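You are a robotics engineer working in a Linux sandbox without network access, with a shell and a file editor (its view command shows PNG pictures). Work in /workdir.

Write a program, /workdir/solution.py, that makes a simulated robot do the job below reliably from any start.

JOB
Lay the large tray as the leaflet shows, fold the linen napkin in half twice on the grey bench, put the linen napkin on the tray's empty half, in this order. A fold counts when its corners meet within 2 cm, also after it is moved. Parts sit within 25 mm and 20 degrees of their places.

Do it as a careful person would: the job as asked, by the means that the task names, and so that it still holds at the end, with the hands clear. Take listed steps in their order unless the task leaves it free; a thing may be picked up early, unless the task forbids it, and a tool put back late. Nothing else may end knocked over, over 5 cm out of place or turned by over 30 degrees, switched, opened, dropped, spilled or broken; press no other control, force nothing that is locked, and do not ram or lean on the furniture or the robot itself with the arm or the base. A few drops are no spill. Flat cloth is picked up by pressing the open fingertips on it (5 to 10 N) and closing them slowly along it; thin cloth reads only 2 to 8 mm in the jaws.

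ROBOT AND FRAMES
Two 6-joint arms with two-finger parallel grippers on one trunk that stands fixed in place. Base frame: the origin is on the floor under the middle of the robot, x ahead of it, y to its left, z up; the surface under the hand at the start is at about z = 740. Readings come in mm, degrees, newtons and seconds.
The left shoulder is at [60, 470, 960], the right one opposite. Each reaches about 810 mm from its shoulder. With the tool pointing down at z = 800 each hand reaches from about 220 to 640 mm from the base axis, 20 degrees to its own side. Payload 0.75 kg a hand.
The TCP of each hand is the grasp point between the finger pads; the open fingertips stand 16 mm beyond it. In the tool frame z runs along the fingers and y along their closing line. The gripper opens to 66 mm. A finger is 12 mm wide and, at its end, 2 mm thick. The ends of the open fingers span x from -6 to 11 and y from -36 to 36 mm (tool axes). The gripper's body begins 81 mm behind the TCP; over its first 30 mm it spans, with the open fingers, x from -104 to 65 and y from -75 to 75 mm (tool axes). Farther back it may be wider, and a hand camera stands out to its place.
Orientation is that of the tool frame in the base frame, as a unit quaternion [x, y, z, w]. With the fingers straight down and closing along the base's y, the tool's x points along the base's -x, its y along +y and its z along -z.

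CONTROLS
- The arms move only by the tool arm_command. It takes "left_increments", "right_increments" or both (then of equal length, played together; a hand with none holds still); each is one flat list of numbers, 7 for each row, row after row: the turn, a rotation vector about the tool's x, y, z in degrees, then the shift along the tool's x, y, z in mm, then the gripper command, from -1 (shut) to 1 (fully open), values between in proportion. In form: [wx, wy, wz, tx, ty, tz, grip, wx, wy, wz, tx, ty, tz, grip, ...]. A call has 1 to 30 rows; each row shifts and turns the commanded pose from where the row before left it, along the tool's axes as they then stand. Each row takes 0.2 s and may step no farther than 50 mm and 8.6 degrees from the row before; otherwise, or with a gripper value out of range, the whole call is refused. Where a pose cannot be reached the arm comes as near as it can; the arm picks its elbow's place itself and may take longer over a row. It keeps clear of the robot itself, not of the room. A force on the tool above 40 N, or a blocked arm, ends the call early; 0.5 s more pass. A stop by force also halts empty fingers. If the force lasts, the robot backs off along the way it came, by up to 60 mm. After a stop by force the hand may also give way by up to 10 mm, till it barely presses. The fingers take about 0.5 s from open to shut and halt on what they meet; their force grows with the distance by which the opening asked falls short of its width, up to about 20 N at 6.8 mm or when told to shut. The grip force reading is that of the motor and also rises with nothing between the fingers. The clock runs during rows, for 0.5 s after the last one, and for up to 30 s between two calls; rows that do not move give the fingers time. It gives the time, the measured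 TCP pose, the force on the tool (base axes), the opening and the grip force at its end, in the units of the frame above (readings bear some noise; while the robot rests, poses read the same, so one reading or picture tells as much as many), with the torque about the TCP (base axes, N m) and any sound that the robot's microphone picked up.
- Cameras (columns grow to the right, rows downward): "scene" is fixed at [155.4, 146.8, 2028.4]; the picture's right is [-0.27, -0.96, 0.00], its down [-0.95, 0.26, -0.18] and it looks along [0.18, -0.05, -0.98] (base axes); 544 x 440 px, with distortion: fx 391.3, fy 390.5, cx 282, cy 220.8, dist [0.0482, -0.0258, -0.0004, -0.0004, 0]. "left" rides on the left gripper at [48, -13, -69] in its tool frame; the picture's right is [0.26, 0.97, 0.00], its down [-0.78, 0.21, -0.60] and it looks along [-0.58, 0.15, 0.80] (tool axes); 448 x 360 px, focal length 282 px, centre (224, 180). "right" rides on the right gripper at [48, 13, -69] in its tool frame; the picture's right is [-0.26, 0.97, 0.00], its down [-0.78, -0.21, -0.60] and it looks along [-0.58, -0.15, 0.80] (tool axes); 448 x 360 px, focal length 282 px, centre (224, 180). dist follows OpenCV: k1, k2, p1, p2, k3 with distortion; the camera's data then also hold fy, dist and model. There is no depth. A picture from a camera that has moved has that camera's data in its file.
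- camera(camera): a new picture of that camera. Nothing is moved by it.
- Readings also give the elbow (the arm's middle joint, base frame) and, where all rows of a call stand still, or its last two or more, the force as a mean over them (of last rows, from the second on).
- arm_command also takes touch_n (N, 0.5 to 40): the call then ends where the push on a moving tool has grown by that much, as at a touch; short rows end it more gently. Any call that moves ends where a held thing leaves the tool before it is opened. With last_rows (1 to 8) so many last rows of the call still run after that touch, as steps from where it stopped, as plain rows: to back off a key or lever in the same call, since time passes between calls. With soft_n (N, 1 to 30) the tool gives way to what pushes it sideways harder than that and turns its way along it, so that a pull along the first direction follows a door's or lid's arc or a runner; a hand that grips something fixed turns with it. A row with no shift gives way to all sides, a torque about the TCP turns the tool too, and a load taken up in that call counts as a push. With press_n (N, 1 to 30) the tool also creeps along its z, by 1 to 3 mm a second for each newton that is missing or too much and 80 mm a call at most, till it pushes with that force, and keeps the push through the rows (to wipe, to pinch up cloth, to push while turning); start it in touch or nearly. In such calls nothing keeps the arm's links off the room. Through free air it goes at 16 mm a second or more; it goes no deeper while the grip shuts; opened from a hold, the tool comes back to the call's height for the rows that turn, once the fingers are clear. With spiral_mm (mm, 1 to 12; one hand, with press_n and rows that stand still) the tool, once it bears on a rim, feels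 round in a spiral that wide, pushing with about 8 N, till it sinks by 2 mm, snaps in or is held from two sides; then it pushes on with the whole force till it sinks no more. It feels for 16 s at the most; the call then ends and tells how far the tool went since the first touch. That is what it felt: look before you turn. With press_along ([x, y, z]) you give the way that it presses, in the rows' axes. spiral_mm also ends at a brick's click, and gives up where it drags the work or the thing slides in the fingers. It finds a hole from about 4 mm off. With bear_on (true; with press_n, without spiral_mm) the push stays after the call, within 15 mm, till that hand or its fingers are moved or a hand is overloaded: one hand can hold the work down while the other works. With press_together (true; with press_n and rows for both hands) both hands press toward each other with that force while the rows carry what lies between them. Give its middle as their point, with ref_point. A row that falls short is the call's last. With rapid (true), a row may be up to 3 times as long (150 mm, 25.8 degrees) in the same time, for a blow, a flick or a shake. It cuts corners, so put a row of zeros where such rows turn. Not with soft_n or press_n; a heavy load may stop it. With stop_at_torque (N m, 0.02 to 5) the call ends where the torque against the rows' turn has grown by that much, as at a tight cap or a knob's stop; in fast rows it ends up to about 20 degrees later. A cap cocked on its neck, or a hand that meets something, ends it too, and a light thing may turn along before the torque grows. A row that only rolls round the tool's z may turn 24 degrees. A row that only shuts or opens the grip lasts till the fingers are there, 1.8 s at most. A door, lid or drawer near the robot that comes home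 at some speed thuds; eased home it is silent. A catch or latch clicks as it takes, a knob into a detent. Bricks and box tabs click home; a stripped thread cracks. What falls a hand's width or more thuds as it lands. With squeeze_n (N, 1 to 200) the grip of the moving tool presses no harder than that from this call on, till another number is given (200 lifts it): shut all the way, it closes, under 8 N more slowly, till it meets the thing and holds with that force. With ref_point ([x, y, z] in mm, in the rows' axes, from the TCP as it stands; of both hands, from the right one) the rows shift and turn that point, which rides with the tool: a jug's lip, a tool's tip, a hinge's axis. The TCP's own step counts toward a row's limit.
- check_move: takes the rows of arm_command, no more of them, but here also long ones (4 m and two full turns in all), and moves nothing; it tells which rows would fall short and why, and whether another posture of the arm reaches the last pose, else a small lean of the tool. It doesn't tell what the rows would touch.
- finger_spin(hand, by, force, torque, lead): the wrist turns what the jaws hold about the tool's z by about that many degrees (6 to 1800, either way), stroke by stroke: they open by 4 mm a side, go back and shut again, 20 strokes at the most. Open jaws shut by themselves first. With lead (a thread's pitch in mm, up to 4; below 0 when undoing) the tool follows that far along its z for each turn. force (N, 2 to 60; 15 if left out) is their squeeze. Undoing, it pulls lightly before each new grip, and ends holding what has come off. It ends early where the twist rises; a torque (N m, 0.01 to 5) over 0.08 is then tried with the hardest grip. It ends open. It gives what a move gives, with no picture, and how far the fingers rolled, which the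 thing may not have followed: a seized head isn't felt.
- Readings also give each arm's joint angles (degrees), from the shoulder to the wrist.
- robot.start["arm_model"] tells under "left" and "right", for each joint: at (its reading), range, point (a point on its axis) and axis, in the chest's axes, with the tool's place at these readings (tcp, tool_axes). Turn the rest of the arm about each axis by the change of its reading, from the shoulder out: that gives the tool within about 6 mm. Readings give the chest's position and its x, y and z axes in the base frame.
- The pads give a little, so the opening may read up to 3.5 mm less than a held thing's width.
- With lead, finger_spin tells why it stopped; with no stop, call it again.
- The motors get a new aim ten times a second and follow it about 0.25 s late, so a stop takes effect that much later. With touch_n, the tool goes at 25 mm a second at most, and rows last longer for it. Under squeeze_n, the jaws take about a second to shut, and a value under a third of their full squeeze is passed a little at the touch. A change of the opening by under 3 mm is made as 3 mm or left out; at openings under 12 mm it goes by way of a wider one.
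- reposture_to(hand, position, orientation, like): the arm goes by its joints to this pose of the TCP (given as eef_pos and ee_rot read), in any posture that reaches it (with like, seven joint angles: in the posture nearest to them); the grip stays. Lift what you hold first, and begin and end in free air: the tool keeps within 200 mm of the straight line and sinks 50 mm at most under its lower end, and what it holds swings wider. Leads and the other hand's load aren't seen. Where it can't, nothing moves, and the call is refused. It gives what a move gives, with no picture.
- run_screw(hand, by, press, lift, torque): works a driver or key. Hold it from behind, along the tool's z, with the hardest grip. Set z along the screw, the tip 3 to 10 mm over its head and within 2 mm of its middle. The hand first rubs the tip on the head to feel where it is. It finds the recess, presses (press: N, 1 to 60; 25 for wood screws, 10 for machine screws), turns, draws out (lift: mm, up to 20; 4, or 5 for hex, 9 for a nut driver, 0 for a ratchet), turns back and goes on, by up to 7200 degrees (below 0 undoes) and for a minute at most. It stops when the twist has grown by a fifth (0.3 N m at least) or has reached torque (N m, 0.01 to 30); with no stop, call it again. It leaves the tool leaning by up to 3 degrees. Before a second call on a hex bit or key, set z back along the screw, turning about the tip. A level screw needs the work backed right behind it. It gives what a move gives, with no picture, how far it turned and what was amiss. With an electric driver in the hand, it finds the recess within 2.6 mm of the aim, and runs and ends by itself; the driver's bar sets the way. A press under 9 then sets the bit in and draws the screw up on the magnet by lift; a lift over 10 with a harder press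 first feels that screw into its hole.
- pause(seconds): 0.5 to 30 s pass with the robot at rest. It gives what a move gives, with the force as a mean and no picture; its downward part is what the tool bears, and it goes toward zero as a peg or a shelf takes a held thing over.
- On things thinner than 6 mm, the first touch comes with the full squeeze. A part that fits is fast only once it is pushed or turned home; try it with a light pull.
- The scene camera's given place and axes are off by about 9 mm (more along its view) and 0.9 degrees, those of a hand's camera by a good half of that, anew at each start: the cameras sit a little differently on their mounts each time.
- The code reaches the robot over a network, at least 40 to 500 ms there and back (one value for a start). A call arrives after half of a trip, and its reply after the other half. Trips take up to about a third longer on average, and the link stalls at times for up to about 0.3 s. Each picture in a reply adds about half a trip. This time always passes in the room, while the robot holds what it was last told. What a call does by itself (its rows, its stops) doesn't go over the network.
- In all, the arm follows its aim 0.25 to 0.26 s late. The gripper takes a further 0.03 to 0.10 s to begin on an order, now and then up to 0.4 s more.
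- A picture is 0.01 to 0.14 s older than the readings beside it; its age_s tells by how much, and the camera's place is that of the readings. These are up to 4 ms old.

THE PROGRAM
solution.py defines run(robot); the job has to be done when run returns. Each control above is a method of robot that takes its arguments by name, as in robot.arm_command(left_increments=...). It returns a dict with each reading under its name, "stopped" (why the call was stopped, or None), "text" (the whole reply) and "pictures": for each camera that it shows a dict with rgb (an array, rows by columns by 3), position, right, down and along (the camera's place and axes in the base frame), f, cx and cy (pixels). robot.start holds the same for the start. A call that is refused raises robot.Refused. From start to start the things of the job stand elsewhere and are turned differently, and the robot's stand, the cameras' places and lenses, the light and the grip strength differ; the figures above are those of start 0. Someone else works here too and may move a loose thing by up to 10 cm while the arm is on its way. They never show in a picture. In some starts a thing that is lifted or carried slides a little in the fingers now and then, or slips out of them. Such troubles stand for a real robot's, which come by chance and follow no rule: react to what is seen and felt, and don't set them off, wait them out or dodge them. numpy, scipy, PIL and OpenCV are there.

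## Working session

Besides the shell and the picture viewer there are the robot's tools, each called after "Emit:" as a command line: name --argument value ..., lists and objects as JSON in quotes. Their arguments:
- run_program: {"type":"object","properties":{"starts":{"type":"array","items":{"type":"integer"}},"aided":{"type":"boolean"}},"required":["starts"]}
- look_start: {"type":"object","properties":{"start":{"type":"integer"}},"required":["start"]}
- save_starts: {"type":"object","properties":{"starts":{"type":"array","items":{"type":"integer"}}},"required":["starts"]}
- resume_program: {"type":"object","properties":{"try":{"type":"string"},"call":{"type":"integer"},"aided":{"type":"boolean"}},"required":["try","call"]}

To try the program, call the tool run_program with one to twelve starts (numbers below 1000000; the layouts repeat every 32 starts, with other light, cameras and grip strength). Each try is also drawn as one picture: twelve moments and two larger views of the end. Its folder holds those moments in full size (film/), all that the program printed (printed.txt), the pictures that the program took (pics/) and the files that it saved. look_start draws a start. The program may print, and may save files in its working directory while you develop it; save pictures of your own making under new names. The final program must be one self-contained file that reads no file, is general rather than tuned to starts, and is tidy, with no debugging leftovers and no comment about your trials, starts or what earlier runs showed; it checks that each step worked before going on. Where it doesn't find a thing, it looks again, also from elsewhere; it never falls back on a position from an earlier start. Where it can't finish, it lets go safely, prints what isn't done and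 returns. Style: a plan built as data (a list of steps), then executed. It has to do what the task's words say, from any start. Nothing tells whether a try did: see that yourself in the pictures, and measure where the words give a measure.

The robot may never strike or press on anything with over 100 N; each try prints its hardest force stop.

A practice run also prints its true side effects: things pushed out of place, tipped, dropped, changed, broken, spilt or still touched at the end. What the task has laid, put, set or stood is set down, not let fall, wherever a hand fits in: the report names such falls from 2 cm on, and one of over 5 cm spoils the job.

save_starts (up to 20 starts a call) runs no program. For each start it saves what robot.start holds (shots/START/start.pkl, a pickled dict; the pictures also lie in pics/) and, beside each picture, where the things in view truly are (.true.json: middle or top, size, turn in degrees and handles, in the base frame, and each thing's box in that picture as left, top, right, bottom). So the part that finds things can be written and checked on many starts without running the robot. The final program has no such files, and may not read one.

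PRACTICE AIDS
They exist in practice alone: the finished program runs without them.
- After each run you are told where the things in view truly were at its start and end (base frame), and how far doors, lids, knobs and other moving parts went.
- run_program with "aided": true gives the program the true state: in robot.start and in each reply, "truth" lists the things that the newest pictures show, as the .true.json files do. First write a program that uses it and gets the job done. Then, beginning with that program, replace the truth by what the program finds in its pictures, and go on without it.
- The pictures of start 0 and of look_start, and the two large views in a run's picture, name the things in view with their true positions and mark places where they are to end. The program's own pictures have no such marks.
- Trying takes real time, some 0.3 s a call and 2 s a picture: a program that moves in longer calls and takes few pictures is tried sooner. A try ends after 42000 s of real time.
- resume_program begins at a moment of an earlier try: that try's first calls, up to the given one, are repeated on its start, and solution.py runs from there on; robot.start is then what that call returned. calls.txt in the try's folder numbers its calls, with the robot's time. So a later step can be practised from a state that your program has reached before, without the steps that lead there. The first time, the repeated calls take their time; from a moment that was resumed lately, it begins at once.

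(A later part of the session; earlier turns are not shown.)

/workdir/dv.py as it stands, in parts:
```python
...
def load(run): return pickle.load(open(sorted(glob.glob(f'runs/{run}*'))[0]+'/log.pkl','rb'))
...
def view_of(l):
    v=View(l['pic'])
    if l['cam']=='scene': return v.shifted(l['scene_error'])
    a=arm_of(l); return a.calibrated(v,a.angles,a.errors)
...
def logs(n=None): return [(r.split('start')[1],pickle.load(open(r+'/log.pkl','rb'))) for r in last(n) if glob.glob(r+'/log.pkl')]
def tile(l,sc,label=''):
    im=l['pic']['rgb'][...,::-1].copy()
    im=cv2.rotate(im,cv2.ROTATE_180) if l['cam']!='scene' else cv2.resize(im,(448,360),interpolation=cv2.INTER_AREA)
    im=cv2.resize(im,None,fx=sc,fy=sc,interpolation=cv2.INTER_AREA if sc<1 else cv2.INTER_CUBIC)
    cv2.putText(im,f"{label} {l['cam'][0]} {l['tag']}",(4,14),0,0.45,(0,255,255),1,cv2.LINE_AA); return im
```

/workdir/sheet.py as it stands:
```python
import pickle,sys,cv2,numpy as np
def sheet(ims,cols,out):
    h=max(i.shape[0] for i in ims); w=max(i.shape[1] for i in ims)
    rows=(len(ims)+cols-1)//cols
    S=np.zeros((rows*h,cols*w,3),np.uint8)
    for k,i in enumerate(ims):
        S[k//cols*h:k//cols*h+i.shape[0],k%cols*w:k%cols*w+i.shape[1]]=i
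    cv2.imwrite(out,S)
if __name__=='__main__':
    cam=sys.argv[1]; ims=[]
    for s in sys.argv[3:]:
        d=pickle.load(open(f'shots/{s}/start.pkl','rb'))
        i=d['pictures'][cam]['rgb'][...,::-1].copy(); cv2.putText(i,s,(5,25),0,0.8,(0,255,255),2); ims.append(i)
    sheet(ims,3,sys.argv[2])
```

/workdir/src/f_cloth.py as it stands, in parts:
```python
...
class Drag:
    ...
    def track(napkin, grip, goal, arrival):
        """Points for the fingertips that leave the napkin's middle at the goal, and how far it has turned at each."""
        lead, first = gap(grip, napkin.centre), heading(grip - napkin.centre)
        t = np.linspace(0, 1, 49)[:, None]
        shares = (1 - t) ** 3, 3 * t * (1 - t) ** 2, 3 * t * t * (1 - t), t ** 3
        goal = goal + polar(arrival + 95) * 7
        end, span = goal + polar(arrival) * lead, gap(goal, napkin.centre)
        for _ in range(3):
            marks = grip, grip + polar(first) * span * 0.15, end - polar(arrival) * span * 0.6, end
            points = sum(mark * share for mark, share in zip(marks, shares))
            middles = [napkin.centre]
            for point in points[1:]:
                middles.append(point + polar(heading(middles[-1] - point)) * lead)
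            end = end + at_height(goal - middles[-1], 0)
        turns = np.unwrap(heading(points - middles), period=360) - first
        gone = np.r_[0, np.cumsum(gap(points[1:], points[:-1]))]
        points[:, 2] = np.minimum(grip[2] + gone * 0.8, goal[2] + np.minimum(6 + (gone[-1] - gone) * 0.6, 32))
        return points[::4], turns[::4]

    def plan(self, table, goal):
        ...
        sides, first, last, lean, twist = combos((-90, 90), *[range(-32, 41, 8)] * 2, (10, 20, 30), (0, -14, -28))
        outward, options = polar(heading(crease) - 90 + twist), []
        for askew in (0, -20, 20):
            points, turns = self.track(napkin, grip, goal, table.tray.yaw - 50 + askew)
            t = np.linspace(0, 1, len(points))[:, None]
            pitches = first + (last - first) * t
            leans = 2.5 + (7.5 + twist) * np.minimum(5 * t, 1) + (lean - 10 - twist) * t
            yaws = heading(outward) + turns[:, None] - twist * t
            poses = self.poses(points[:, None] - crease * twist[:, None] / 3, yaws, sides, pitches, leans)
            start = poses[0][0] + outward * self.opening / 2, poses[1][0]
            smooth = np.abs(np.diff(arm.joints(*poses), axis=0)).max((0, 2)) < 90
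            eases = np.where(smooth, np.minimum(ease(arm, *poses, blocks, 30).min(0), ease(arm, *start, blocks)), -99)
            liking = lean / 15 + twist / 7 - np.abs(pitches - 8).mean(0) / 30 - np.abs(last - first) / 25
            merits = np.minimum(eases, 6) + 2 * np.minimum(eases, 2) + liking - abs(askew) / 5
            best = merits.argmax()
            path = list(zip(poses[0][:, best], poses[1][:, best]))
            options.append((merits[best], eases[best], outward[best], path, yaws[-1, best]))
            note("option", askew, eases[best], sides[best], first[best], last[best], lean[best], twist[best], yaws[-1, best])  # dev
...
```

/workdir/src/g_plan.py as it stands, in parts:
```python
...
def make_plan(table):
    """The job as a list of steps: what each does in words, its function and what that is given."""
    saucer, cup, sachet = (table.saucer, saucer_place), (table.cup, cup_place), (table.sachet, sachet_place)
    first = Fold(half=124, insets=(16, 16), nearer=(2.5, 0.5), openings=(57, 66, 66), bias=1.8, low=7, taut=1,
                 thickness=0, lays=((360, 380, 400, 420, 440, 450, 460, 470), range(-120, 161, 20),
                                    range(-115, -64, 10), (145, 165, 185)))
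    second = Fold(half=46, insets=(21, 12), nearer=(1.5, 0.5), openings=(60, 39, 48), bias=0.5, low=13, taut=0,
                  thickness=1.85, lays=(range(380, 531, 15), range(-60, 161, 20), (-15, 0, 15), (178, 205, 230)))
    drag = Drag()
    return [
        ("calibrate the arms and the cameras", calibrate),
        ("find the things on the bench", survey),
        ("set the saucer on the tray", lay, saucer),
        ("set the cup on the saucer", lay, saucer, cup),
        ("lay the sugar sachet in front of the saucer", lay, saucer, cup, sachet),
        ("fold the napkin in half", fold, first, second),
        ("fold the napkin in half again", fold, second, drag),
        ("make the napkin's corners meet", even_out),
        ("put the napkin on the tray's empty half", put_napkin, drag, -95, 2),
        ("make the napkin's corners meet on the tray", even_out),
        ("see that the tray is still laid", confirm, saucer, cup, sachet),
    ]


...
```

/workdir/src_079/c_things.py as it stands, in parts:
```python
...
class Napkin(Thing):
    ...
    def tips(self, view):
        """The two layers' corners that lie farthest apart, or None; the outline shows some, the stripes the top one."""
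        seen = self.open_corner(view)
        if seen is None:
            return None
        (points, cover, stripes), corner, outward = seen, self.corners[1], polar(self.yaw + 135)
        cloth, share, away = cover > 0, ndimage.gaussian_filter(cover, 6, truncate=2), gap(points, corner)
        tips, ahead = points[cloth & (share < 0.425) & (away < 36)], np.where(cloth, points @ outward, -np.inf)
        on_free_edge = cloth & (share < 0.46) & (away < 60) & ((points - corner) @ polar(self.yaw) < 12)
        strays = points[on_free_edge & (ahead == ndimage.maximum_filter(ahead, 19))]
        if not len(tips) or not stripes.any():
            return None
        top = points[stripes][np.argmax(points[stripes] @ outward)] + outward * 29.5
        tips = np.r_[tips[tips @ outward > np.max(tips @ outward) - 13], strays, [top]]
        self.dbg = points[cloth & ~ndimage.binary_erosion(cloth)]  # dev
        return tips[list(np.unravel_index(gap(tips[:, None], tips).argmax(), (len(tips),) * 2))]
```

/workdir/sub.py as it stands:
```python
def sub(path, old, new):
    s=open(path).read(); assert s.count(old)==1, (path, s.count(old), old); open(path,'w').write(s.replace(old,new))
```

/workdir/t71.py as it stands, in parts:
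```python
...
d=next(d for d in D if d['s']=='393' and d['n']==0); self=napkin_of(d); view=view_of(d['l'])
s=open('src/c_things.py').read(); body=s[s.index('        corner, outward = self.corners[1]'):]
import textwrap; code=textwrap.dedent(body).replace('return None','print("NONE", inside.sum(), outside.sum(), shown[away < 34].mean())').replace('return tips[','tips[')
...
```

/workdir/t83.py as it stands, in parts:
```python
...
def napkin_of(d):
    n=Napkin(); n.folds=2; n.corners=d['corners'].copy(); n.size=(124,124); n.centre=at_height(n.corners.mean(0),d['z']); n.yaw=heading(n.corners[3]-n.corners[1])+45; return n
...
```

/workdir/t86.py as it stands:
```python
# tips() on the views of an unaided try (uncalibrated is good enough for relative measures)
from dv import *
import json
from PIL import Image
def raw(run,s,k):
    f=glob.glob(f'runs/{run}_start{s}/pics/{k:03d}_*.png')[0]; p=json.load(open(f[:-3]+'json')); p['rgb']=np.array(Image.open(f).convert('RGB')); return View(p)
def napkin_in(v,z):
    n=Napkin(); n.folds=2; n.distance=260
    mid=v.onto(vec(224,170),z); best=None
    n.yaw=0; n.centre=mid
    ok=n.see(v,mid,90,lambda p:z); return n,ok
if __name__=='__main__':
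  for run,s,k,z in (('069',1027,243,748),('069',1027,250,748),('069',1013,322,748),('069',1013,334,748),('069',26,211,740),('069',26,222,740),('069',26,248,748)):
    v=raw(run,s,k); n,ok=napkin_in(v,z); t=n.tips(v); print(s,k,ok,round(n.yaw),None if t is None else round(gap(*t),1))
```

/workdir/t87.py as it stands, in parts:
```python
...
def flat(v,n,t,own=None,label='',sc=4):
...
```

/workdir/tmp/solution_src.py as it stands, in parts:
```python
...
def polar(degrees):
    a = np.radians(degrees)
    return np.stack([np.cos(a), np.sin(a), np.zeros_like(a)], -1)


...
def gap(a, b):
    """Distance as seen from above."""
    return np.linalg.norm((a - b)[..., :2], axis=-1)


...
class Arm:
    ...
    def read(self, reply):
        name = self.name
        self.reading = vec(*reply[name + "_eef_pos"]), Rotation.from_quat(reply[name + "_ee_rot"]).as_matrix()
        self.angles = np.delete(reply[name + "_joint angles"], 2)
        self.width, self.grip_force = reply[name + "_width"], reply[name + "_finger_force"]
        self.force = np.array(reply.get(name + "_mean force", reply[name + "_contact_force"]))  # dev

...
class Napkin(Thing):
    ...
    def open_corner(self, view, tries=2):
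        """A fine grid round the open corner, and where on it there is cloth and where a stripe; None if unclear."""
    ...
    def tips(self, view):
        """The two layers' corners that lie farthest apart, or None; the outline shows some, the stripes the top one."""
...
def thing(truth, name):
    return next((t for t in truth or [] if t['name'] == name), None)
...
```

```bash
cd /workdir && python3 - <<'EOF'
from dv import *
ims=[]
for s,L in logs('080'):
    if s=='1218':
        for i in (67,74): ims.append(tile(L[i],1.6,f'{s}:{i}'))
    if s=='1219':
        idx=[i for i,l in enumerate(L)][-12:]
        print([(i,L[i]['tag'],L[i]['cam']) for i in idx])
sheet(ims,2,'tmp/a.png')
EOF
python3 - <<'EOF'
import glob,re,numpy as np
rows=[]
for f in sorted(glob.glob('/workdir/runs/0[5-9]*/notes.txt')):
    if int(f.split('/')[3][:3])<58: continue
    N=open(f).read().split('\n'); c=[l for l in N if l.startswith('RESULT carry')]; o=[l for l in N if l.startswith('option taken')]; p=[l for l in N if l.startswith('plan fold')]
    if not c or not o or not p: continue
    v=[float(x) for x in re.findall(r'-?\d+\.?\d*',c[0])]; ov=[float(x) for x in re.findall(r'-?\d+\.?\d*',o[-1])]
    opts=[l for l in N if l.startswith('option ') and 'taken' not in l][-3:]
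    best=[l for l in opts if abs(float(l.split()[-1])-ov[1])<.02]
    rows.append((np.hypot(v[0],v[1]),f.split('/')[3],v[0],v[1],v[3],best[0] if best else ov,p[-1].split('to')[1][:24]))
rows.sort(reverse=True)
print(len(rows), np.mean([r[2:4] for r in rows],0), np.std([r[2:4] for r in rows],0))
for r in rows[:16]: print(round(r[0]),*r[1:])
EOF
```

```text
[(71, 'lifted', 'left'), (72, 'tips', 'left'), (73, 'locate tray', 'right'), (74, 'locate napkin', 'right'), (75, 'hover napkin', 'right'), (76, 'pinch', 'right'), (77, 'drawn', 'right'), (78, 'locate napkin', 'right'), (79, 'tips', 'left'), (80, 'locate sugar sachet', 'right'), (81, 'locate tray', 'right'), (82, 'final', 'scene')]
69 [-7.5942029  -4.66811594] [7.95822215 7.73447941]
37 070_start1027 -22.2 -29.4 7.73 option 0 5.44 90.0 32.0 -8.0 30.0 -14.0 -25.28  [470. 100. 740.] 75.0 [
34 080_start1219 -24.2 -24.4 -3.82 option 0 3.82 90.0 40.0 -8.0 30.0 0.0 -24.99  [470. 100. 740.] 75.0 [
30 068_start501 -19.5 -22.8 3.88 option 0 6.21 90.0 40.0 -8.0 30.0 0.0 -27.72  [515. -20. 740.] 90.0 [
29 068_start562 -22.4 -18.2 0.43 option 0 6.07 90.0 32.0 0.0 30.0 -28.0 -23.89  [515. -20. 740.] 90.0 [
28 070_start1045 -24.4 -14.7 2.41 option 0 6.88 90.0 32.0 0.0 30.0 0.0 -19.71  [515. -20. 740.] 90.0 [
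23 059_start389 -14.0 -18.8 -2.31 option 0 7.78 90.0 16.0 -8.0 30.0 0.0 -17.91  [470.   0. 740.] 90.0 [
22 059_start393 -17.2 -13.9 4.04 option 0 6.68 90.0 24.0 8.0 30.0 0.0 -3.38  [485.  40. 740.] 75.0 [
21 068_start466 -15.6 -13.7 0.95 option 0 8.5 90.0 40.0 8.0 30.0 0.0 -20.82  [530.  40. 740.] 75.0 [
21 078_start1208 -16.0 -13.2 8.82 option 0 5.74 90.0 24.0 0.0 30.0 0.0 -10.17  [470.  80. 740.] 75.0 [
20 064_start431 -17.6 -10.0 -7.63 option 0 7.04 90.0 16.0 0.0 30.0 0.0 -20.6  [470.   0. 740.] 90.0 [
20 059_start387 -16.0 -11.2 -10.01 option 0 3.82 90.0 40.0 0.0 30.0 0.0 -22.28  [470. 100. 740.] 75.0 [
19 068_start594 -12.3 -14.1 11.61 option 0 7.73 90.0 32.0 16.0 30.0 0.0 -10.74  [515.  40. 740.] 75.0 [
18 078_start1210 -17.6 -2.7 8.14 option 0 7.77 90.0 24.0 8.0 30.0 -14.0 -14.63  [470.   0. 740.] 90.0 [
18 078_start1200 -15.9 -7.6 -7.26 option 0 5.81 90.0 24.0 0.0 30.0 0.0 -18.0  [470.  20. 740.] 90.0 [
17 070_start1077 -15.2 -8.2 -5.81 option 0 7.58 90.0 24.0 0.0 30.0 0.0 -21.14  [515.   0. 740.] 75.0 [
16 059_start390 -15.6 -3.9 6.41 option 0 5.8 90.0 24.0 8.0 30.0 -14.0 -13.62  [470.   0. 740.] 90.0 [
```

View /workdir/tmp/a.png

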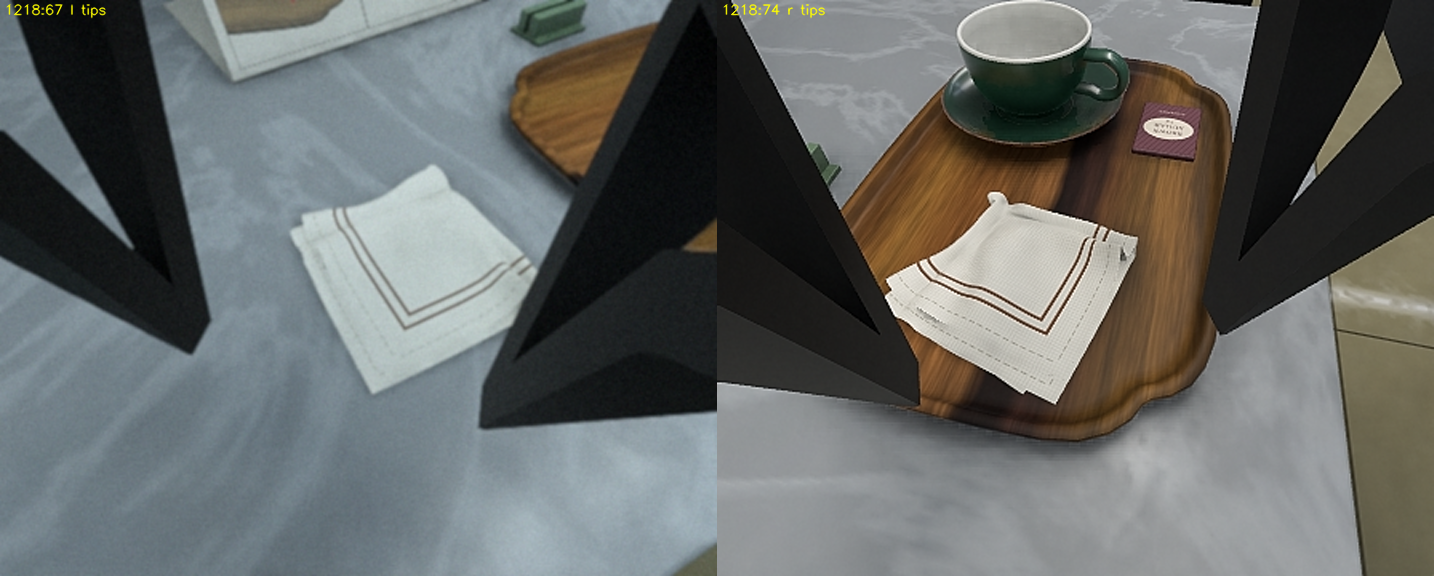

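```bash
cd /workdir && cat t91.py; cat t88.py | head -40; cat src/f_zdev.py | head -80
```

```text
from t88 import *
far=[]
for d in D:
    n=napkin_of(d); far.append(gap(d['own'],n.corners[1]).min())
print('corner off by',np.percentile(far,[50,90,98,100]), [(d['run'],d['s'],d['i'],round(f)) for d,f in zip(D,far) if f>17])
evaluate(Napkin.tips)
from t83 import *
from t87 import flat
import t86
def evaluate(tips,show=0,thr=6):
    out=[];ims=[]
    for d in D:
        n=napkin_of(d); v=view_of(d['l']); t=tips(n,v); true=pdist(d['own'][:,:2]).max(); seen=-1 if t is None else gap(*t); t3=pdist(d['own']).max()
        out.append((true,seen,t3))
        if show and ((t3>19.5 and seen<16) or (t3<16 and seen>20) or seen<0): ims.append(flat(v,n,t,d['own'],f"{d['run']}:{d['s']}:{d['i']} true {true:.0f}/{t3:.0f} seen {seen:.0f}",3))
    o=A(out); ok=o[:,1]>=0; e=(o[:,1]-o[:,0])[ok]
    print('none',(~ok).sum(),'pct',np.percentile(e,[2,10,25,50,75,90,98]).round(1),'rms',np.sqrt(np.mean(np.clip(e,-12,12)**2)).round(2))
    for lim in (14,15,16,17,18): print(lim,'missed(>19.5)',int(((o[:,1]<lim)&(o[:,2]>19.5)&ok).sum()),'of',int((o[:,2]>19.5).sum()),' needless(<16)',int(((o[:,1]>=lim)&(o[:,2]<16)).sum()),'of',int((o[:,2]<16).sum()))
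    if show: sheet(ims[:20],5,'tmp/a.png'); print(len(ims))
    return o
if __name__=='__main__':
    for k in (243,334):
        v=t86.raw('069',1027 if k==243 else 1013,k); print(k,'hidden near the middle',np.isnan(v.colours['light'][60:150,190:290]).mean().round(2))
    evaluate(Napkin.tips,1)


import pickle, traceback
np.set_printoptions(precision=1, suppress=True, linewidth=220)
LOG = []; NOTES = []; TAG = ['']; VARIANT = {}; A = np.array
def note(*a):
    NOTES.append(' '.join(str(round(float(x), 2)) if isinstance(x, (float, np.floating)) else str(x).replace('np.float64', '') for x in a))
def thing(truth, name):
    return next((t for t in truth or [] if t['name'] == name), None)
def _picture(self, name):
    r = self.robot.camera(camera=name); pic = r['pictures'][name]; self.truth = r.get('truth')
    LOG.append(dict(tag=TAG[0], cam=name, pic=pic, truth=self.truth, t=r.get('time_s'), scene_error=self.scene_error.copy(), arms={a.name: copy.deepcopy(a.__dict__) for a in self.arms}))
    note('pic', len(LOG) - 1, name, TAG[0], r.get('time_s'))
    return View(pic)
Rig.picture = _picture
def snap(rig, tag, *cams):
    TAG[0] = tag
    for c in cams: rig.picture(c)
    TAG[0] = ''
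def show(rig, tag, *arms):
    for a in arms:
        note(f"{tag} {a.name[0]} t={rig.reply['time_s']} pos {a.pose[0]} lag {a.aim[0] - a.reading[0]} {turn_of(a.aim[1] @ a.reading[1].T)} F {a.force} w {a.width} g {rig.reply[a.name + '_finger_force']} stop {rig.reply['stopped']}")
def dev(main):
    def run(robot):
        try: main(robot)
        except Exception: NOTES.append(traceback.format_exc()); print('CRASH', traceback.format_exc()[-300:])
        pickle.dump(LOG, open('log.pkl', 'wb')); pickle.dump(CALLS, open('calls.pkl', 'wb')); open('notes.txt', 'w').write('\n'.join(NOTES) + '\n')
    return run
def cloth(rig, tag=''):
    t = thing(rig.truth, 'linen napkin')
    if t:
        c = np.array(t['own_corners']); note('  napkin', tag, c.astype(int).tolist(), t['top_z'], t['lies_open'], np.array(t['corners'])[:, :2].astype(int).tolist()); return c
NAMES = {'tray': 'large wooden tray', 'saucer': 'green saucer', 'cup': 'green cup', 'napkin': 'linen napkin'}
def true_place(truth, name):
    t = thing(truth, NAMES.get(name, name))
    if not t: return None
    c, yaw = A(t['centre']), t.get('yaw', 0.); standing = name == 'sugar sachet' and 80 < t['tilt'] < 100
    if name == 'cup': c = c - polar(yaw) * 16.5
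    elif name not in ('saucer', 'napkin'): yaw += 90
    return at_height(c, 740 if standing or name == 'napkin' else t['foot_top_z'][0]), yaw, standing
def report(table, th):
    p = true_place(table.rig.truth, th.name)
    if p: note('ERR', th.name, th.centre - p[0], round(wrap(th.yaw - p[1], th.symmetry)) if th.name not in ('saucer', 'napkin') else '')
    if th.name == 'napkin': cloth(table.rig, 'seen')
def note_pinch(rig, poses, before):
    for arm, pose in poses.items():
        across = pose[1][:, 1] * np.sign(pose[1][:, 1] @ (pose[0] - arm.shoulder))
        note("REL pinch", arm.name[0], "level", *[round(np.degrees(p[1][:, 1] @ across * p[1][2, 1]), 1) for p in (before[arm], arm.pose)], "shift", *[round((tip_of(p) - tip_of(pose)) @ across, 1) for p in (before[arm], arm.pose)], "z", round(tip_of(before[arm])[2] - 740, 1), "F", round(arm.force[2]), "w", arm.width, rig.reply["stopped"])
def begin(table):
    k = int(abs(table.rig.robot.start['pictures']['scene']['position'][0] * 10)); vary(k); note('VARIANT', VARIANT)
def vary(k): pass
def PROBE(fold, rig): pass
def done(table, name):
    extra = ''
    if 'napkin' in name and 'calib' not in name:
        t = thing(table.rig.truth, 'linen napkin')
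        if t:
            c = A(t['own_corners']); d = np.linalg.norm(c[:, None] - c, axis=2)
            extra = np.sort(d, 1)[:, 1].round().tolist() if table.napkin.folds == 1 else round(d.max())
    note('RESULT', name, table.rig.reply['time_s'], extra)
CALLS = []
_send = Rig.send
def _logged(self, rows, **options):
    before = {a.name: a.aim for a in self.arms}; out = _send(self, rows, **options)
    CALLS.append(dict(tag=TAG[0], options=options, reply={k: v for k, v in self.reply.items() if k not in ('pictures', 'text', 'truth')}, arms={a.name: copy.deepcopy(a.__dict__) for a in self.arms}, moved=[a.name for a in rows]))
    if out and 'touch_n' not in options: note('STOP', self.reply['time_s'], out, [(a.name, a.pose[0].round().tolist(), a.force.round().tolist()) for a in rows])
    return out
Rig.send = _logged
def true_spread(rig):
    t = thing(getattr(rig, 'truth', None), 'linen napkin')
    return t and round(pdist(A(t['own_corners'])).max())
```

```bash
cd /workdir && cat t83.py | head -30; cat t87.py | head -20; grep -ln "tips2.pkl" t*.py; cat > t93.py <<'EOF'
from dv import *
import re,os
rows=[]
for f in sorted(glob.glob('runs/0[5-9]*/notes.txt')):
    if int(f.split('/')[1][:3])<58: continue
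    N=open(f).read().split('\n'); c=[l for l in N if l.startswith('RESULT carry')]; o=[l for l in N if l.startswith('option taken')]; p=[l for l in N if l.startswith('plan fold')]
    if not c or not o or not p: continue
    ov=[float(x) for x in re.findall(r'-?\d+\.?\d*',o[-1])]
    opts=[l for l in N if l.startswith('option ') and 'taken' not in l][-3:]
    best=[l for l in opts if abs(float(l.split()[-1])-ov[1])<.02]
    if not best: continue
    b=[float(x) for x in best[0].split()[1:]]
    L=pickle.load(open(os.path.dirname(f)+'/log.pkl','rb'))
    i=max(k for k,l in enumerate(L) if l['tag']=='drawn')
    before=[thing(l['truth'],'linen napkin') for l in L[:i] if l['tag'].startswith('hover napkin')][-1]
    after=next((thing(l['truth'],'linen napkin') for l in L[i+1:] if thing(l['truth'],'linen napkin')),None)
    half=next(thing(l['truth'],"tray's empty half") for l in L if thing(l['truth'],"tray's empty half"))
    if not before or not after: continue
    h=A(half.get('centre',half.get('top')))
    v=[float(x) for x in re.findall(r'-?\d+\.?\d*',c[0])]
    rows.append(dict(name=f.split('/')[1],b=b,err=(A(after['centre'])-h)[:2],frm=(A(before['centre'])-h)[:2],seen=v,half=half,c0=A(before['own_corners']),c1=A(after['own_corners'])))
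pickle.dump(rows,open('tmp/carry.pkl','wb')); print(len(rows),rows[0]['half'])
EOF
python3 t93.py
```

```text
from dv import *
D=pickle.load(open('tmp/tips2.pkl','rb'))
def napkin_of(d):
    n=Napkin(); n.folds=2; n.corners=d['corners'].copy(); n.size=(124,124); n.centre=at_height(n.corners.mean(0),d['z']); n.yaw=heading(n.corners[3]-n.corners[1])+45; return n
if __name__=='__main__':
    by={}
    for d in D: by.setdefault((d['run'],d['s']),[]).append(d)
    first=[];inc=[];sl=[]
    for k,ds in by.items():
        sp=[pdist(d['own']).max() for d in ds]
        if int(k[0])>=47 and ds[0]['stage']==0: first.append(sp[0])
        for a,b,x,y in zip(ds,ds[1:],sp,sp[1:]):
            if a['stage']==0 and b['stage']==1: inc.append((y-x,x,y,k))
            if b['slid']: sl.append((k,a['stage'],a['seen'],x,y,pdist(b['own'][:,:2]).max(),np.ptp(b['own'][:,2]),b['seen']))
    print('after F2',np.sort(first).round().astype(int).tolist())
    print('drag adds',np.sort([i[0] for i in inc]).round().astype(int).tolist())
    print([ (k,round(x),round(y)) for _,x,y,k in inc if y>19])
    print(len(sl),'slides; z range after',np.sort([s[6] for s in sl]).round().astype(int).tolist())
    for s in sl:
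        if s[4]>18: print(s[0],s[1],f'seen {s[2]} true {s[3]:.0f} > {s[4]:.0f} (2D {s[5]:.0f}, dz {s[6]:.0f}) seen {s[7]}')
from t86 import *
def flat(v,n,t,own=None,label='',sc=4):
    R=spin(Z,n.yaw); u=np.arange(-30,70,1/sc); w=np.arange(30,-70,-1/sc); c=n.corners[1].copy()
    pts=c-Z+np.stack([*np.meshgrid(u,w),np.zeros((len(w),len(u)))],-1)@R.T
    im=np.nan_to_num(sample(v.rgb,v.project(pts)))[...,::-1]; im=(np.clip(im/np.percentile(im,99),0,1)**1.8*240).astype(np.uint8).copy()
    px=lambda p:(((p-c)@R)[...,:2]*[sc,-sc]+30*sc)
    if own is not None: dots(im,px(own),(0,0,255),1,3)
    if t is not None: dots(im,px(n.dbg),(255,0,0),1,.5); dots(im,px(t),(0,200,0),1,4)
    if hasattr(n,'dbg2'): dots(im,px(n.dbg2),(0,200,255),1,2)
    cv2.putText(im,label,(4,14),0,0.5,(0,255,255),1,cv2.LINE_AA); return im
if __name__=='__main__':
  ims=[]
  for run,s,k,z in (('069',1027,243,748),('069',1013,322,748),('069',1013,334,748),('069',26,211,740),('069',26,222,740),('069',26,248,748)):
    v=raw(run,s,k); n,ok=napkin_in(v,z); t=n.tips(v); ims.append(flat(v,n,t,None,f'{s}:{k} {None if t is None else round(gap(*t))}'))
  sheet(ims,3,'tmp/a.png')
t82.py
t83.py
69 {'name': "tray's empty half", 'top': [390.0, -282.0, 748.0], 'size': [174.0, 190.0], 'yaw': -90.0}
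```

```bash
cd /workdir && cat > t94.py <<'EOF'
import pickle,numpy as np
np.set_printoptions(precision=2,suppress=True,linewidth=200)
R=pickle.load(open('tmp/carry.pkl','rb'))
E=np.array([r['err'] for r in R]); B=np.array([r['b'] for r in R]); F=np.array([r['frm'] for r in R]); S=np.array([r['seen'] for r in R])
print('mean',E.mean(0),'sd',E.std(0),'dist pct',np.percentile(np.hypot(*E.T),[50,75,90,95,100]))
print('seen - true',(S[:,:2]+[2,12]-E).mean(0),(S[:,:2]+[2,12]-E).std(0))
feats={'askew':B[:,0],'side':B[:,2]/90,'first':B[:,3]*B[:,2]/90,'firstraw':B[:,3],'last':B[:,4]*B[:,2]/90,'lean':B[:,5],'twist':B[:,6],'fx':F[:,0],'fy':F[:,1],'yaw':B[:,7]}
for k,v in feats.items(): print(k,np.corrcoef(v,E[:,0])[0,1].round(2),np.corrcoef(v,E[:,1])[0,1].round(2),np.percentile(v,[0,25,50,75,100]))
def fit(names):
    M=np.c_[np.ones(len(E)),*[feats[n] for n in names]]; c=np.linalg.lstsq(M,E,rcond=None)[0]; r=E-M@c
    print(names,c.T.round(3).tolist(),r.std(0),np.percentile(np.hypot(*r.T),[50,90,100]))
feats['d']=feats['first']-feats['last']
for n in (['first'],['d'],['first','last'],['d','twist'],['d','fx','fy'],['d','twist','lean','fx','fy']): fit(n)
EOF
python3 t94.py; cat t82.py
```

```text
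mean [1.25 0.94] sd [7.63 7.59] dist pct [ 8.25 12.17 17.04 17.6  26.25]
seen - true [-6.84  6.39] [2.58 2.56]
askew nan nan [0. 0. 0. 0. 0.]
side nan nan [1. 1. 1. 1. 1.]
first -0.43 -0.55 [16. 16. 24. 24. 40.]
firstraw -0.43 -0.55 [16. 16. 24. 24. 40.]
last 0.51 0.77 [-8.  8.  8. 16. 24.]
lean 0.07 -0.0 [20. 30. 30. 30. 30.]
twist 0.19 0.33 [-28.   0.   0.   0.   0.]
fx 0.0 -0.17 [-38. -10.   3.  40.  67.]
fy 0.38 0.56 [175. 256. 287. 334. 452.]
yaw 0.41 0.56 [-27.72 -17.91 -13.63  -9.22  -0.73]
['first'] [[10.971, -0.43], [13.435, -0.553]] [6.9  6.34] [ 8.22 14.14 21.4 ]
['d'] [[6.565, -0.376], [8.374, -0.525]] [6.25 4.5 ] [ 6.16 11.01 16.46]
['first', 'last'] [[4.084, -0.3, 0.466], [2.548, -0.347, 0.736]] [6.21 4.19] [ 6.17 10.7  15.84]
['d', 'twist'] [[6.561, -0.374, 0.012], [8.328, -0.508, 0.121]] [6.24 4.46] [ 6.3  10.98 16.66]
['d', 'fx', 'fy'] [[3.1, -0.355, 0.025, 0.01], [1.544, -0.456, -0.019, 0.02]] [6.18 4.34] [ 6.3  11.17 16.64]
['d', 'twist', 'lean', 'fx', 'fy'] [[11.055, -0.365, 0.005, -0.257, 0.028, 0.009], [23.572, -0.481, 0.046, -0.707, -0.01, 0.018]] [6.17 4.17] [ 5.95 10.77 16.81]
# dataset of all 'tips' views with napkin state, all dev runs from 039 on
from dv import *
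import re
def nums(s): return [float(x) for x in re.findall(r'-?\d+\.?\d*',s)]
D=[]
for r in sorted(glob.glob('runs/*/log.pkl')):
    r=r[:-8]; run=r.split('/')[1][:3]
    if int(run)<39 or 42<=int(run)<=45: continue
    s=r.split('start')[1]
    L=pickle.load(open(r+'/log.pkl','rb')); N=open(r+'/notes.txt').read().split('\n')
    pos={int(l.split()[1]):k for k,l in enumerate(N) if l.startswith('pic ')}
    n=0
    for i,l in enumerate(L):
        if l['tag']!='tips': continue
        t=thing(l['truth'],'linen napkin')
        if not t: continue
        before=N[:pos[i]]
        try:
            c=A(nums([x for x in before if x.startswith('corners')][-1].split(']] ')[0])[:8]).reshape(4,2)
            z=nums([x for x in before if x.startswith('see napkin')][-1])[3]
            j=max(k for k in range(i) if L[k]['tag'].startswith('locate nap'))
        except Exception as e: continue
        stage=int(any(x.startswith('RESULT carry') for x in before))
        slid=L[i-1]['tag']=='slid'
        m=re.match(r'RESULT tips (\S+)',N[pos[i]+1]) if pos[i]+1<len(N) else None
        D.append(dict(s=s,run=run,i=i,n=n,l=l,corners=np.c_[c,np.full(4,z+2.5)],z=z,own=A(t['own_corners']),stage=stage,slid=slid,seen=m and m[1],top=t['top_z'])); n+=1
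pickle.dump(D,open('tmp/tips2.pkl','wb')); print(len(D))
numpy/lib/_function_base_impl.py:3065: RuntimeWarning: invalid value encountered in divide
  c /= stddev[:, None]
numpy/lib/_function_base_impl.py:3066: RuntimeWarning: invalid value encountered in divide
  c /= stddev[None, :]
```

```bash
cd /workdir && sed -i "s/slid=L\[i-1\]\['tag'\]=='slid'/slid=L[i-1]['tag'] in ('slid','lifted')/" t82.py && python3 t82.py && cat > t95.py <<'EOF'
from t88 import *
ims=[];out=[]
for d in D:
    n=napkin_of(d); v=view_of(d['l']); t=n.tips(v); true=pdist(d['own'][:,:2]).max(); seen=-1 if t is None else gap(*t); t3=pdist(d['own']).max()
    out.append((true,seen,t3))
    if t3>18.5 and seen<15.5 : ims.append(flat(v,n,t,d['own'],f"{d['run']}:{d['s']}:{d['i']} true {true:.0f}/{t3:.0f} seen {seen:.0f}",3))
print(len(ims),len(D)); sheet(ims[-15:],5,'tmp/a.png')
EOF
python3 t95.py
```

```text
327
11 327
```

View /workdir/tmp/a.png

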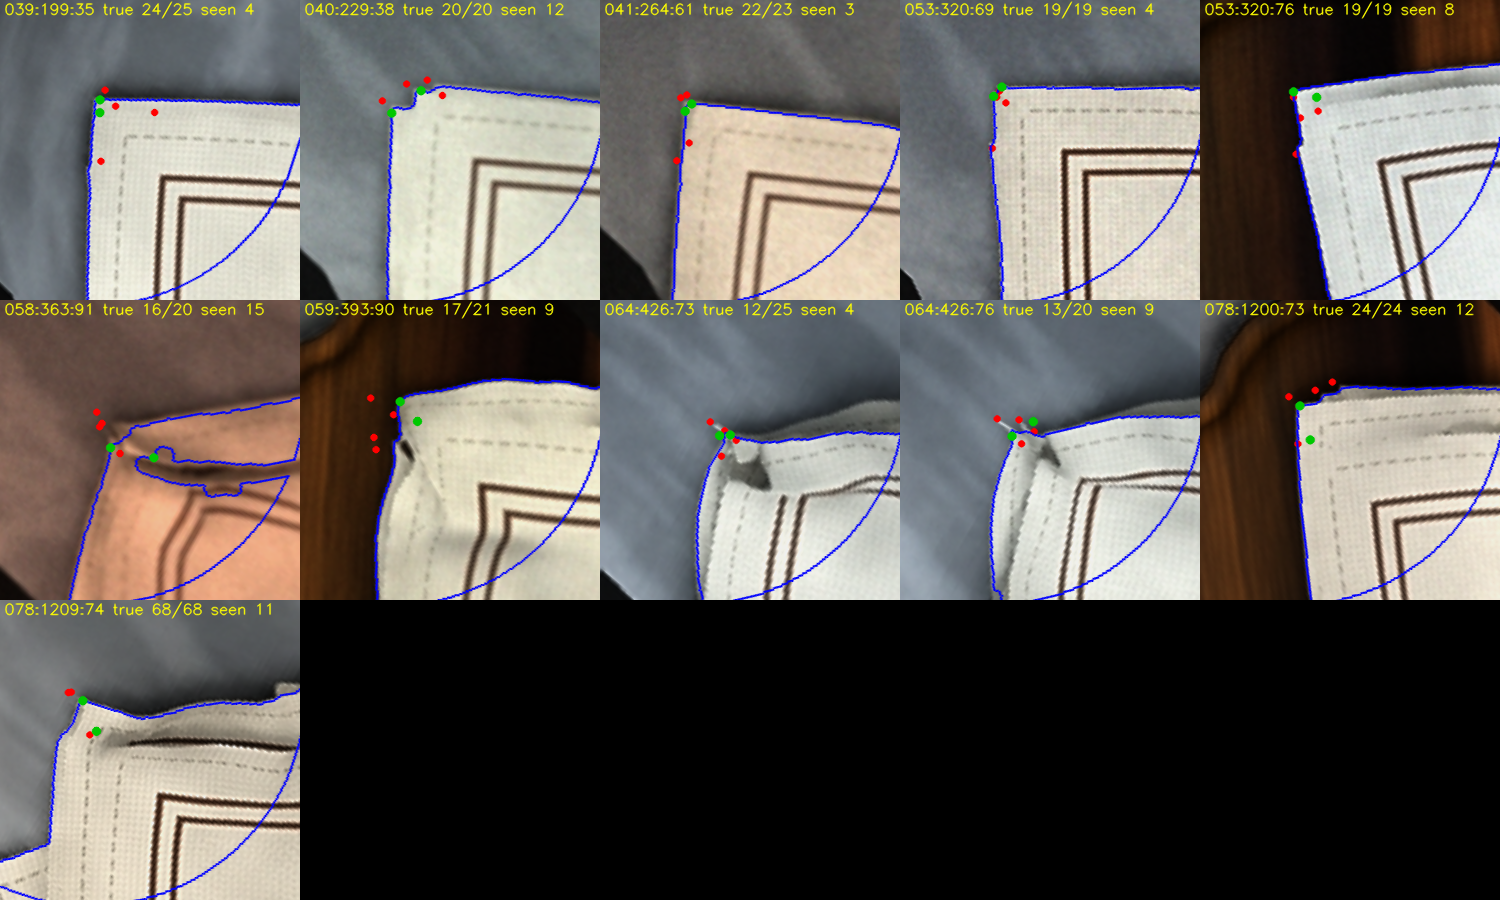

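```bash
cd /workdir && cat > t96.py <<'EOF'
from t88 import *
C=[]
for d in D:
    n=napkin_of(d); v=view_of(d['l']); C.append((d,n,n.open_corner(v)))
def tips(self,seen,R=0,win=19,sh=.46,s0=.425,back=13):
    if seen is None: return None
    (points, cover, stripes), corner, outward = seen, self.corners[1], polar(self.yaw + 135)
    cloth, share, away = cover > 0, ndimage.gaussian_filter(cover, 6, truncate=2), gap(points, corner)
    tips, ahead = points[cloth & (share < s0) & (away < 36)], np.where(cloth, points @ outward, -np.inf)
    if not len(tips) or not stripes.any(): return None
    on_free_edge = cloth & (share < sh) & (((away < 60) & ((points - corner) @ polar(self.yaw) < 12))|(away<R))
    strays = points[on_free_edge & (ahead == ndimage.maximum_filter(ahead, win))]
    top = points[stripes][np.argmax(points[stripes] @ outward)] + outward * 29.5
    tips = np.r_[tips[tips @ outward > np.max(tips @ outward) - back], strays, [top]]
    from scipy.spatial import ConvexHull
    return pdist(tips[:,:2]).max()
true=A([pdist(d['own'][:,:2]).max() for d in D]); t3=A([pdist(d['own']).max() for d in D])
for kw in ({},dict(R=26),dict(R=30),dict(R=36),dict(R=30,win=13),dict(R=30,win=9),dict(R=30,win=13,sh=.48),dict(R=30,win=9,sh=.48),dict(s0=.44),dict(s0=.45),dict(back=16),dict(s0=.44,back=16),dict(s0=.45,back=16)):
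    s=A([tips(n,seen,**kw) or -1 for d,n,seen in C]); e=(s-true)[s>0]
    print(kw,'pct',np.percentile(e,[2,10,50,90,98]).round(1),'missed',int(((s<15)&(t3>19.5)).sum()),int(((s<15)&(t3>17.5)).sum()),'needless',int(((s>=15)&(t3<15)).sum()),int(((s>=18)&(t3<15)).sum()),'of',(t3<15).sum(),[round(x) for x,d in zip(s,D) if (d['s'],d['i']) in (('1218',74),('1200',73),('229',38))])
EOF
python3 t96.py
```

```text
{} pct [-13.4  -6.5   0.1   3.5   8.1] missed 9 17 needless 22 5 of 177 [12, 12, 21]
{'R': 26} pct [-13.4  -6.5   0.1   3.5   8.1] missed 9 17 needless 22 5 of 177 [12, 12, 21]
{'R': 30} pct [-13.4  -6.5   0.1   3.5   8.1] missed 9 17 needless 22 5 of 177 [12, 12, 21]
{'R': 36} pct [-13.4  -6.5   0.1   3.5   8.1] missed 9 17 needless 22 5 of 177 [12, 12, 21]
{'R': 30, 'win': 13} pct [-13.4  -6.3   0.2   3.5   8.1] missed 8 15 needless 22 5 of 177 [12, 16, 21]
{'R': 30, 'win': 9} pct [-13.4  -6.3   0.2   3.5   8.1] missed 8 15 needless 22 5 of 177 [12, 16, 21]
{'R': 30, 'win': 13, 'sh': 0.48} pct [-13.4  -6.3   0.2   3.5   8.1] missed 8 15 needless 22 5 of 177 [12, 16, 21]
{'R': 30, 'win': 9, 'sh': 0.48} pct [-13.4  -6.3   0.2   3.5   8.1] missed 8 15 needless 22 5 of 177 [12, 16, 21]
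{'s0': 0.44} pct [-13.   -6.2   0.6   3.8   8.8] missed 7 13 needless 29 7 of 177 [13, 16, 22]
{'s0': 0.45} pct [-13.   -5.9   1.    4.1   9.2] missed 6 12 needless 32 8 of 177 [13, 16, 22]
{'back': 16} pct [-13.4  -6.5   0.1   3.5   8.1] missed 8 16 needless 22 5 of 177 [12, 12, 21]
{'s0': 0.44, 'back': 16} pct [-13.   -6.2   0.6   3.9   9.2] missed 6 12 needless 29 8 of 177 [13, 16, 22]
{'s0': 0.45, 'back': 16} pct [-13.   -5.9   1.    4.2   9.4] missed 5 11 needless 32 9 of 177 [13, 16, 22]
```

```bash
cd /workdir && python3 - <<'EOF'
s=open('t96.py').read()
s=s[:s.index('for kw in')]+'''
for kw in ({},dict(R=30,win=13),dict(R=30,win=13,back=16),dict(R=30,win=13,s0=.435,back=15),dict(R=30,win=13,s0=.44,back=16),dict(R=36,win=13,s0=.44,back=16),dict(R=36,win=11,sh=.47)):
    s=A([tips(n,seen,**kw) or -1 for d,n,seen in C]); e=(s-true)[s>0]
    print(kw,'pct',np.percentile(e,[2,10,50,90,98]).round(1),'missed',int(((s<15)&(t3>19.5)).sum()),int(((s<15)&(t3>17.5)).sum()),'needless',int(((s>=15)&(t3<15)).sum()),int(((s>=18)&(t3<15)).sum()),[(d['s'],d['i'],round(x),round(t)) for x,t,d in zip(s,t3,D) if x-t>8])
rng=np.random.default_rng(0)
for d in D:
    if (d['s'],d['i']) in (('1218',74),('1200',73),('229',38),('1218',67)):
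        out=[]
        for k in range(8):
            n=napkin_of(d); n.corners=n.corners+rng.normal(size=3)*[1.5,1.5,.5]; n.yaw+=rng.normal()*2; seen=n.open_corner(view_of(d['l']))
            out.append([round(tips(n,seen,**kw)) for kw in ({},dict(R=30,win=13),dict(R=30,win=13,s0=.44,back=16))])
        print(d['s'],d['i'],round(pdist(d['own']).max()),A(out).T.tolist())
'''
open('t97.py','w').write(s)
EOF
python3 t97.py
```

```text
{} pct [-13.4  -6.5   0.1   3.5   8.1] missed 9 17 needless 22 5 [('201', 36, 52, 43), ('451', 74, 24, 13), ('1202', 76, 17, 7)]
{'R': 30, 'win': 13} pct [-13.4  -6.3   0.2   3.5   8.1] missed 8 15 needless 22 5 [('201', 36, 52, 43), ('451', 74, 24, 13), ('1202', 76, 17, 7)]
{'R': 30, 'win': 13, 'back': 16} pct [-13.4  -6.3   0.2   3.5   8.1] missed 7 14 needless 22 5 [('201', 36, 52, 43), ('451', 74, 24, 13), ('1202', 76, 17, 7)]
{'R': 30, 'win': 13, 's0': 0.435, 'back': 15} pct [-13.2  -6.3   0.5   3.8   8.7] missed 7 13 needless 27 7 [('201', 36, 52, 43), ('299', 39, 25, 13), ('334', 74, 18, 10), ('451', 74, 24, 13), ('1202', 76, 17, 7)]
{'R': 30, 'win': 13, 's0': 0.44, 'back': 16} pct [-13.   -6.2   0.6   3.9   9.2] missed 6 12 needless 29 8 [('201', 36, 52, 43), ('299', 39, 26, 13), ('334', 74, 18, 10), ('334', 81, 18, 10), ('451', 74, 24, 13), ('501', 85, 30, 17), ('1202', 76, 17, 7)]
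{'R': 36, 'win': 13, 's0': 0.44, 'back': 16} pct [-13.   -6.2   0.6   3.9   9.2] missed 6 12 needless 29 8 [('201', 36, 52, 43), ('299', 39, 26, 13), ('334', 74, 18, 10), ('334', 81, 18, 10), ('451', 74, 24, 13), ('501', 85, 30, 17), ('1202', 76, 17, 7)]
{'R': 36, 'win': 11, 'sh': 0.47} pct [-13.4  -6.3   0.2   3.5   8.1] missed 8 15 needless 22 5 [('201', 36, 52, 43), ('451', 74, 24, 13), ('1202', 76, 17, 7)]
229 38 20 [[11, 12, 12, 13, 12, 12, 12, 12], [11, 12, 12, 13, 12, 12, 12, 12], [13, 13, 12, 18, 13, 13, 13, 13]]
1200 73 24 [[21, 13, 22, 13, 11, 21, 20, 12], [21, 13, 22, 13, 11, 21, 20, 12], [22, 22, 22, 23, 19, 22, 21, 20]]
1218 67 18 [[15, 14, 12, 15, 13, 15, 15, 15], [15, 14, 12, 15, 13, 15, 15, 15], [15, 14, 12, 15, 13, 15, 15, 15]]
1218 74 22 [[20, 12, 13, 20, 20, 22, 20, 21], [20, 19, 13, 20, 20, 22, 20, 21], [20, 21, 22, 20, 20, 22, 20, 21]]
```

```bash
cd /workdir && python3 - <<'EOF'
from sub import sub
p='src/c_things.py'
sub(p,'(share < 0.425)','(share < 0.44)')
sub(p,'np.max(tips @ outward) - 13]','np.max(tips @ outward) - 16]')
p='src/f_cloth.py'
sub(p,'''        goal = goal + polar(arrival + 95) * 7
''','')
sub(p,'''            poses = self.poses(points[:, None] - crease * twist[:, None] / 3, yaws, sides, pitches, leans)
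''','''            swung = polar(yaws + sides - 20) * (first - pitches)[..., None] * 0.64  # the held cloth tilts with the hand
            poses = self.poses(points[:, None] + swung - crease * twist[:, None] / 3, yaws, sides, pitches, leans)
''')
sub('src/g_plan.py','put_napkin, drag, -95, 2)','put_napkin, drag, -93, 1)')
EOF
./mk.sh && timeout 500 python3 dry2.py 0 12; awk 'length>120' src/[a-e]*.py src/f_cloth.py src/g_plan.py | grep -v '# dev$'
```

```text
0 [610, 0] [-160, 100] sau10 sau8 cup12 cup9 sug4 fol6 fol6 drag7
1 [560, -50] [-156, 91] sau10 sau8 cup10 cup9 sug4 fol9 fol9 drag10
2 [610, -150] [-178, 119] sau10 sau9 cup14 cup9 sug4 fol7 fol6 drag6
3 [610, -250] [-141, 95] sau10 sau10 cup15 cup9 sug4 fol3 fol9 drag7
4 [610, 0] [-180, 97] sau10 sau8 cup9 cup9 sug4 fol6 fol5 drag6
5 [610, 50] [-160, 100] sau10 sau8 cup19 cup9 sug4 fol6 fol6 drag7
6 [560, -50] [-175, 129] sau10 sau8 cup8 cup9 sug4 fol9 fol9 drag6
7 [610, 0] [-197, 113] sau10 sau8 cup13 cup9 sug4 fol6 fol6 drag8
8 [610, -150] [-191, 111] sau7 cup12 cup9 sug4 fol7 fol6 drag6
9 [560, 50] [-169, 118] sau10 sau6 cup11 cup9 sug12 sug3 fol5 fol6 drag6
10 [610, 100] [-160, 100] sau10 sau6 cup11 cup9 TROUBLE lay the sugar sachet in front of the saucer no hand can take the sugar sachet from where it is
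11 [560, -200] [-171, 116] sau10 sau10 cup15 cup8 sug4 fol9 fol9 drag7
```

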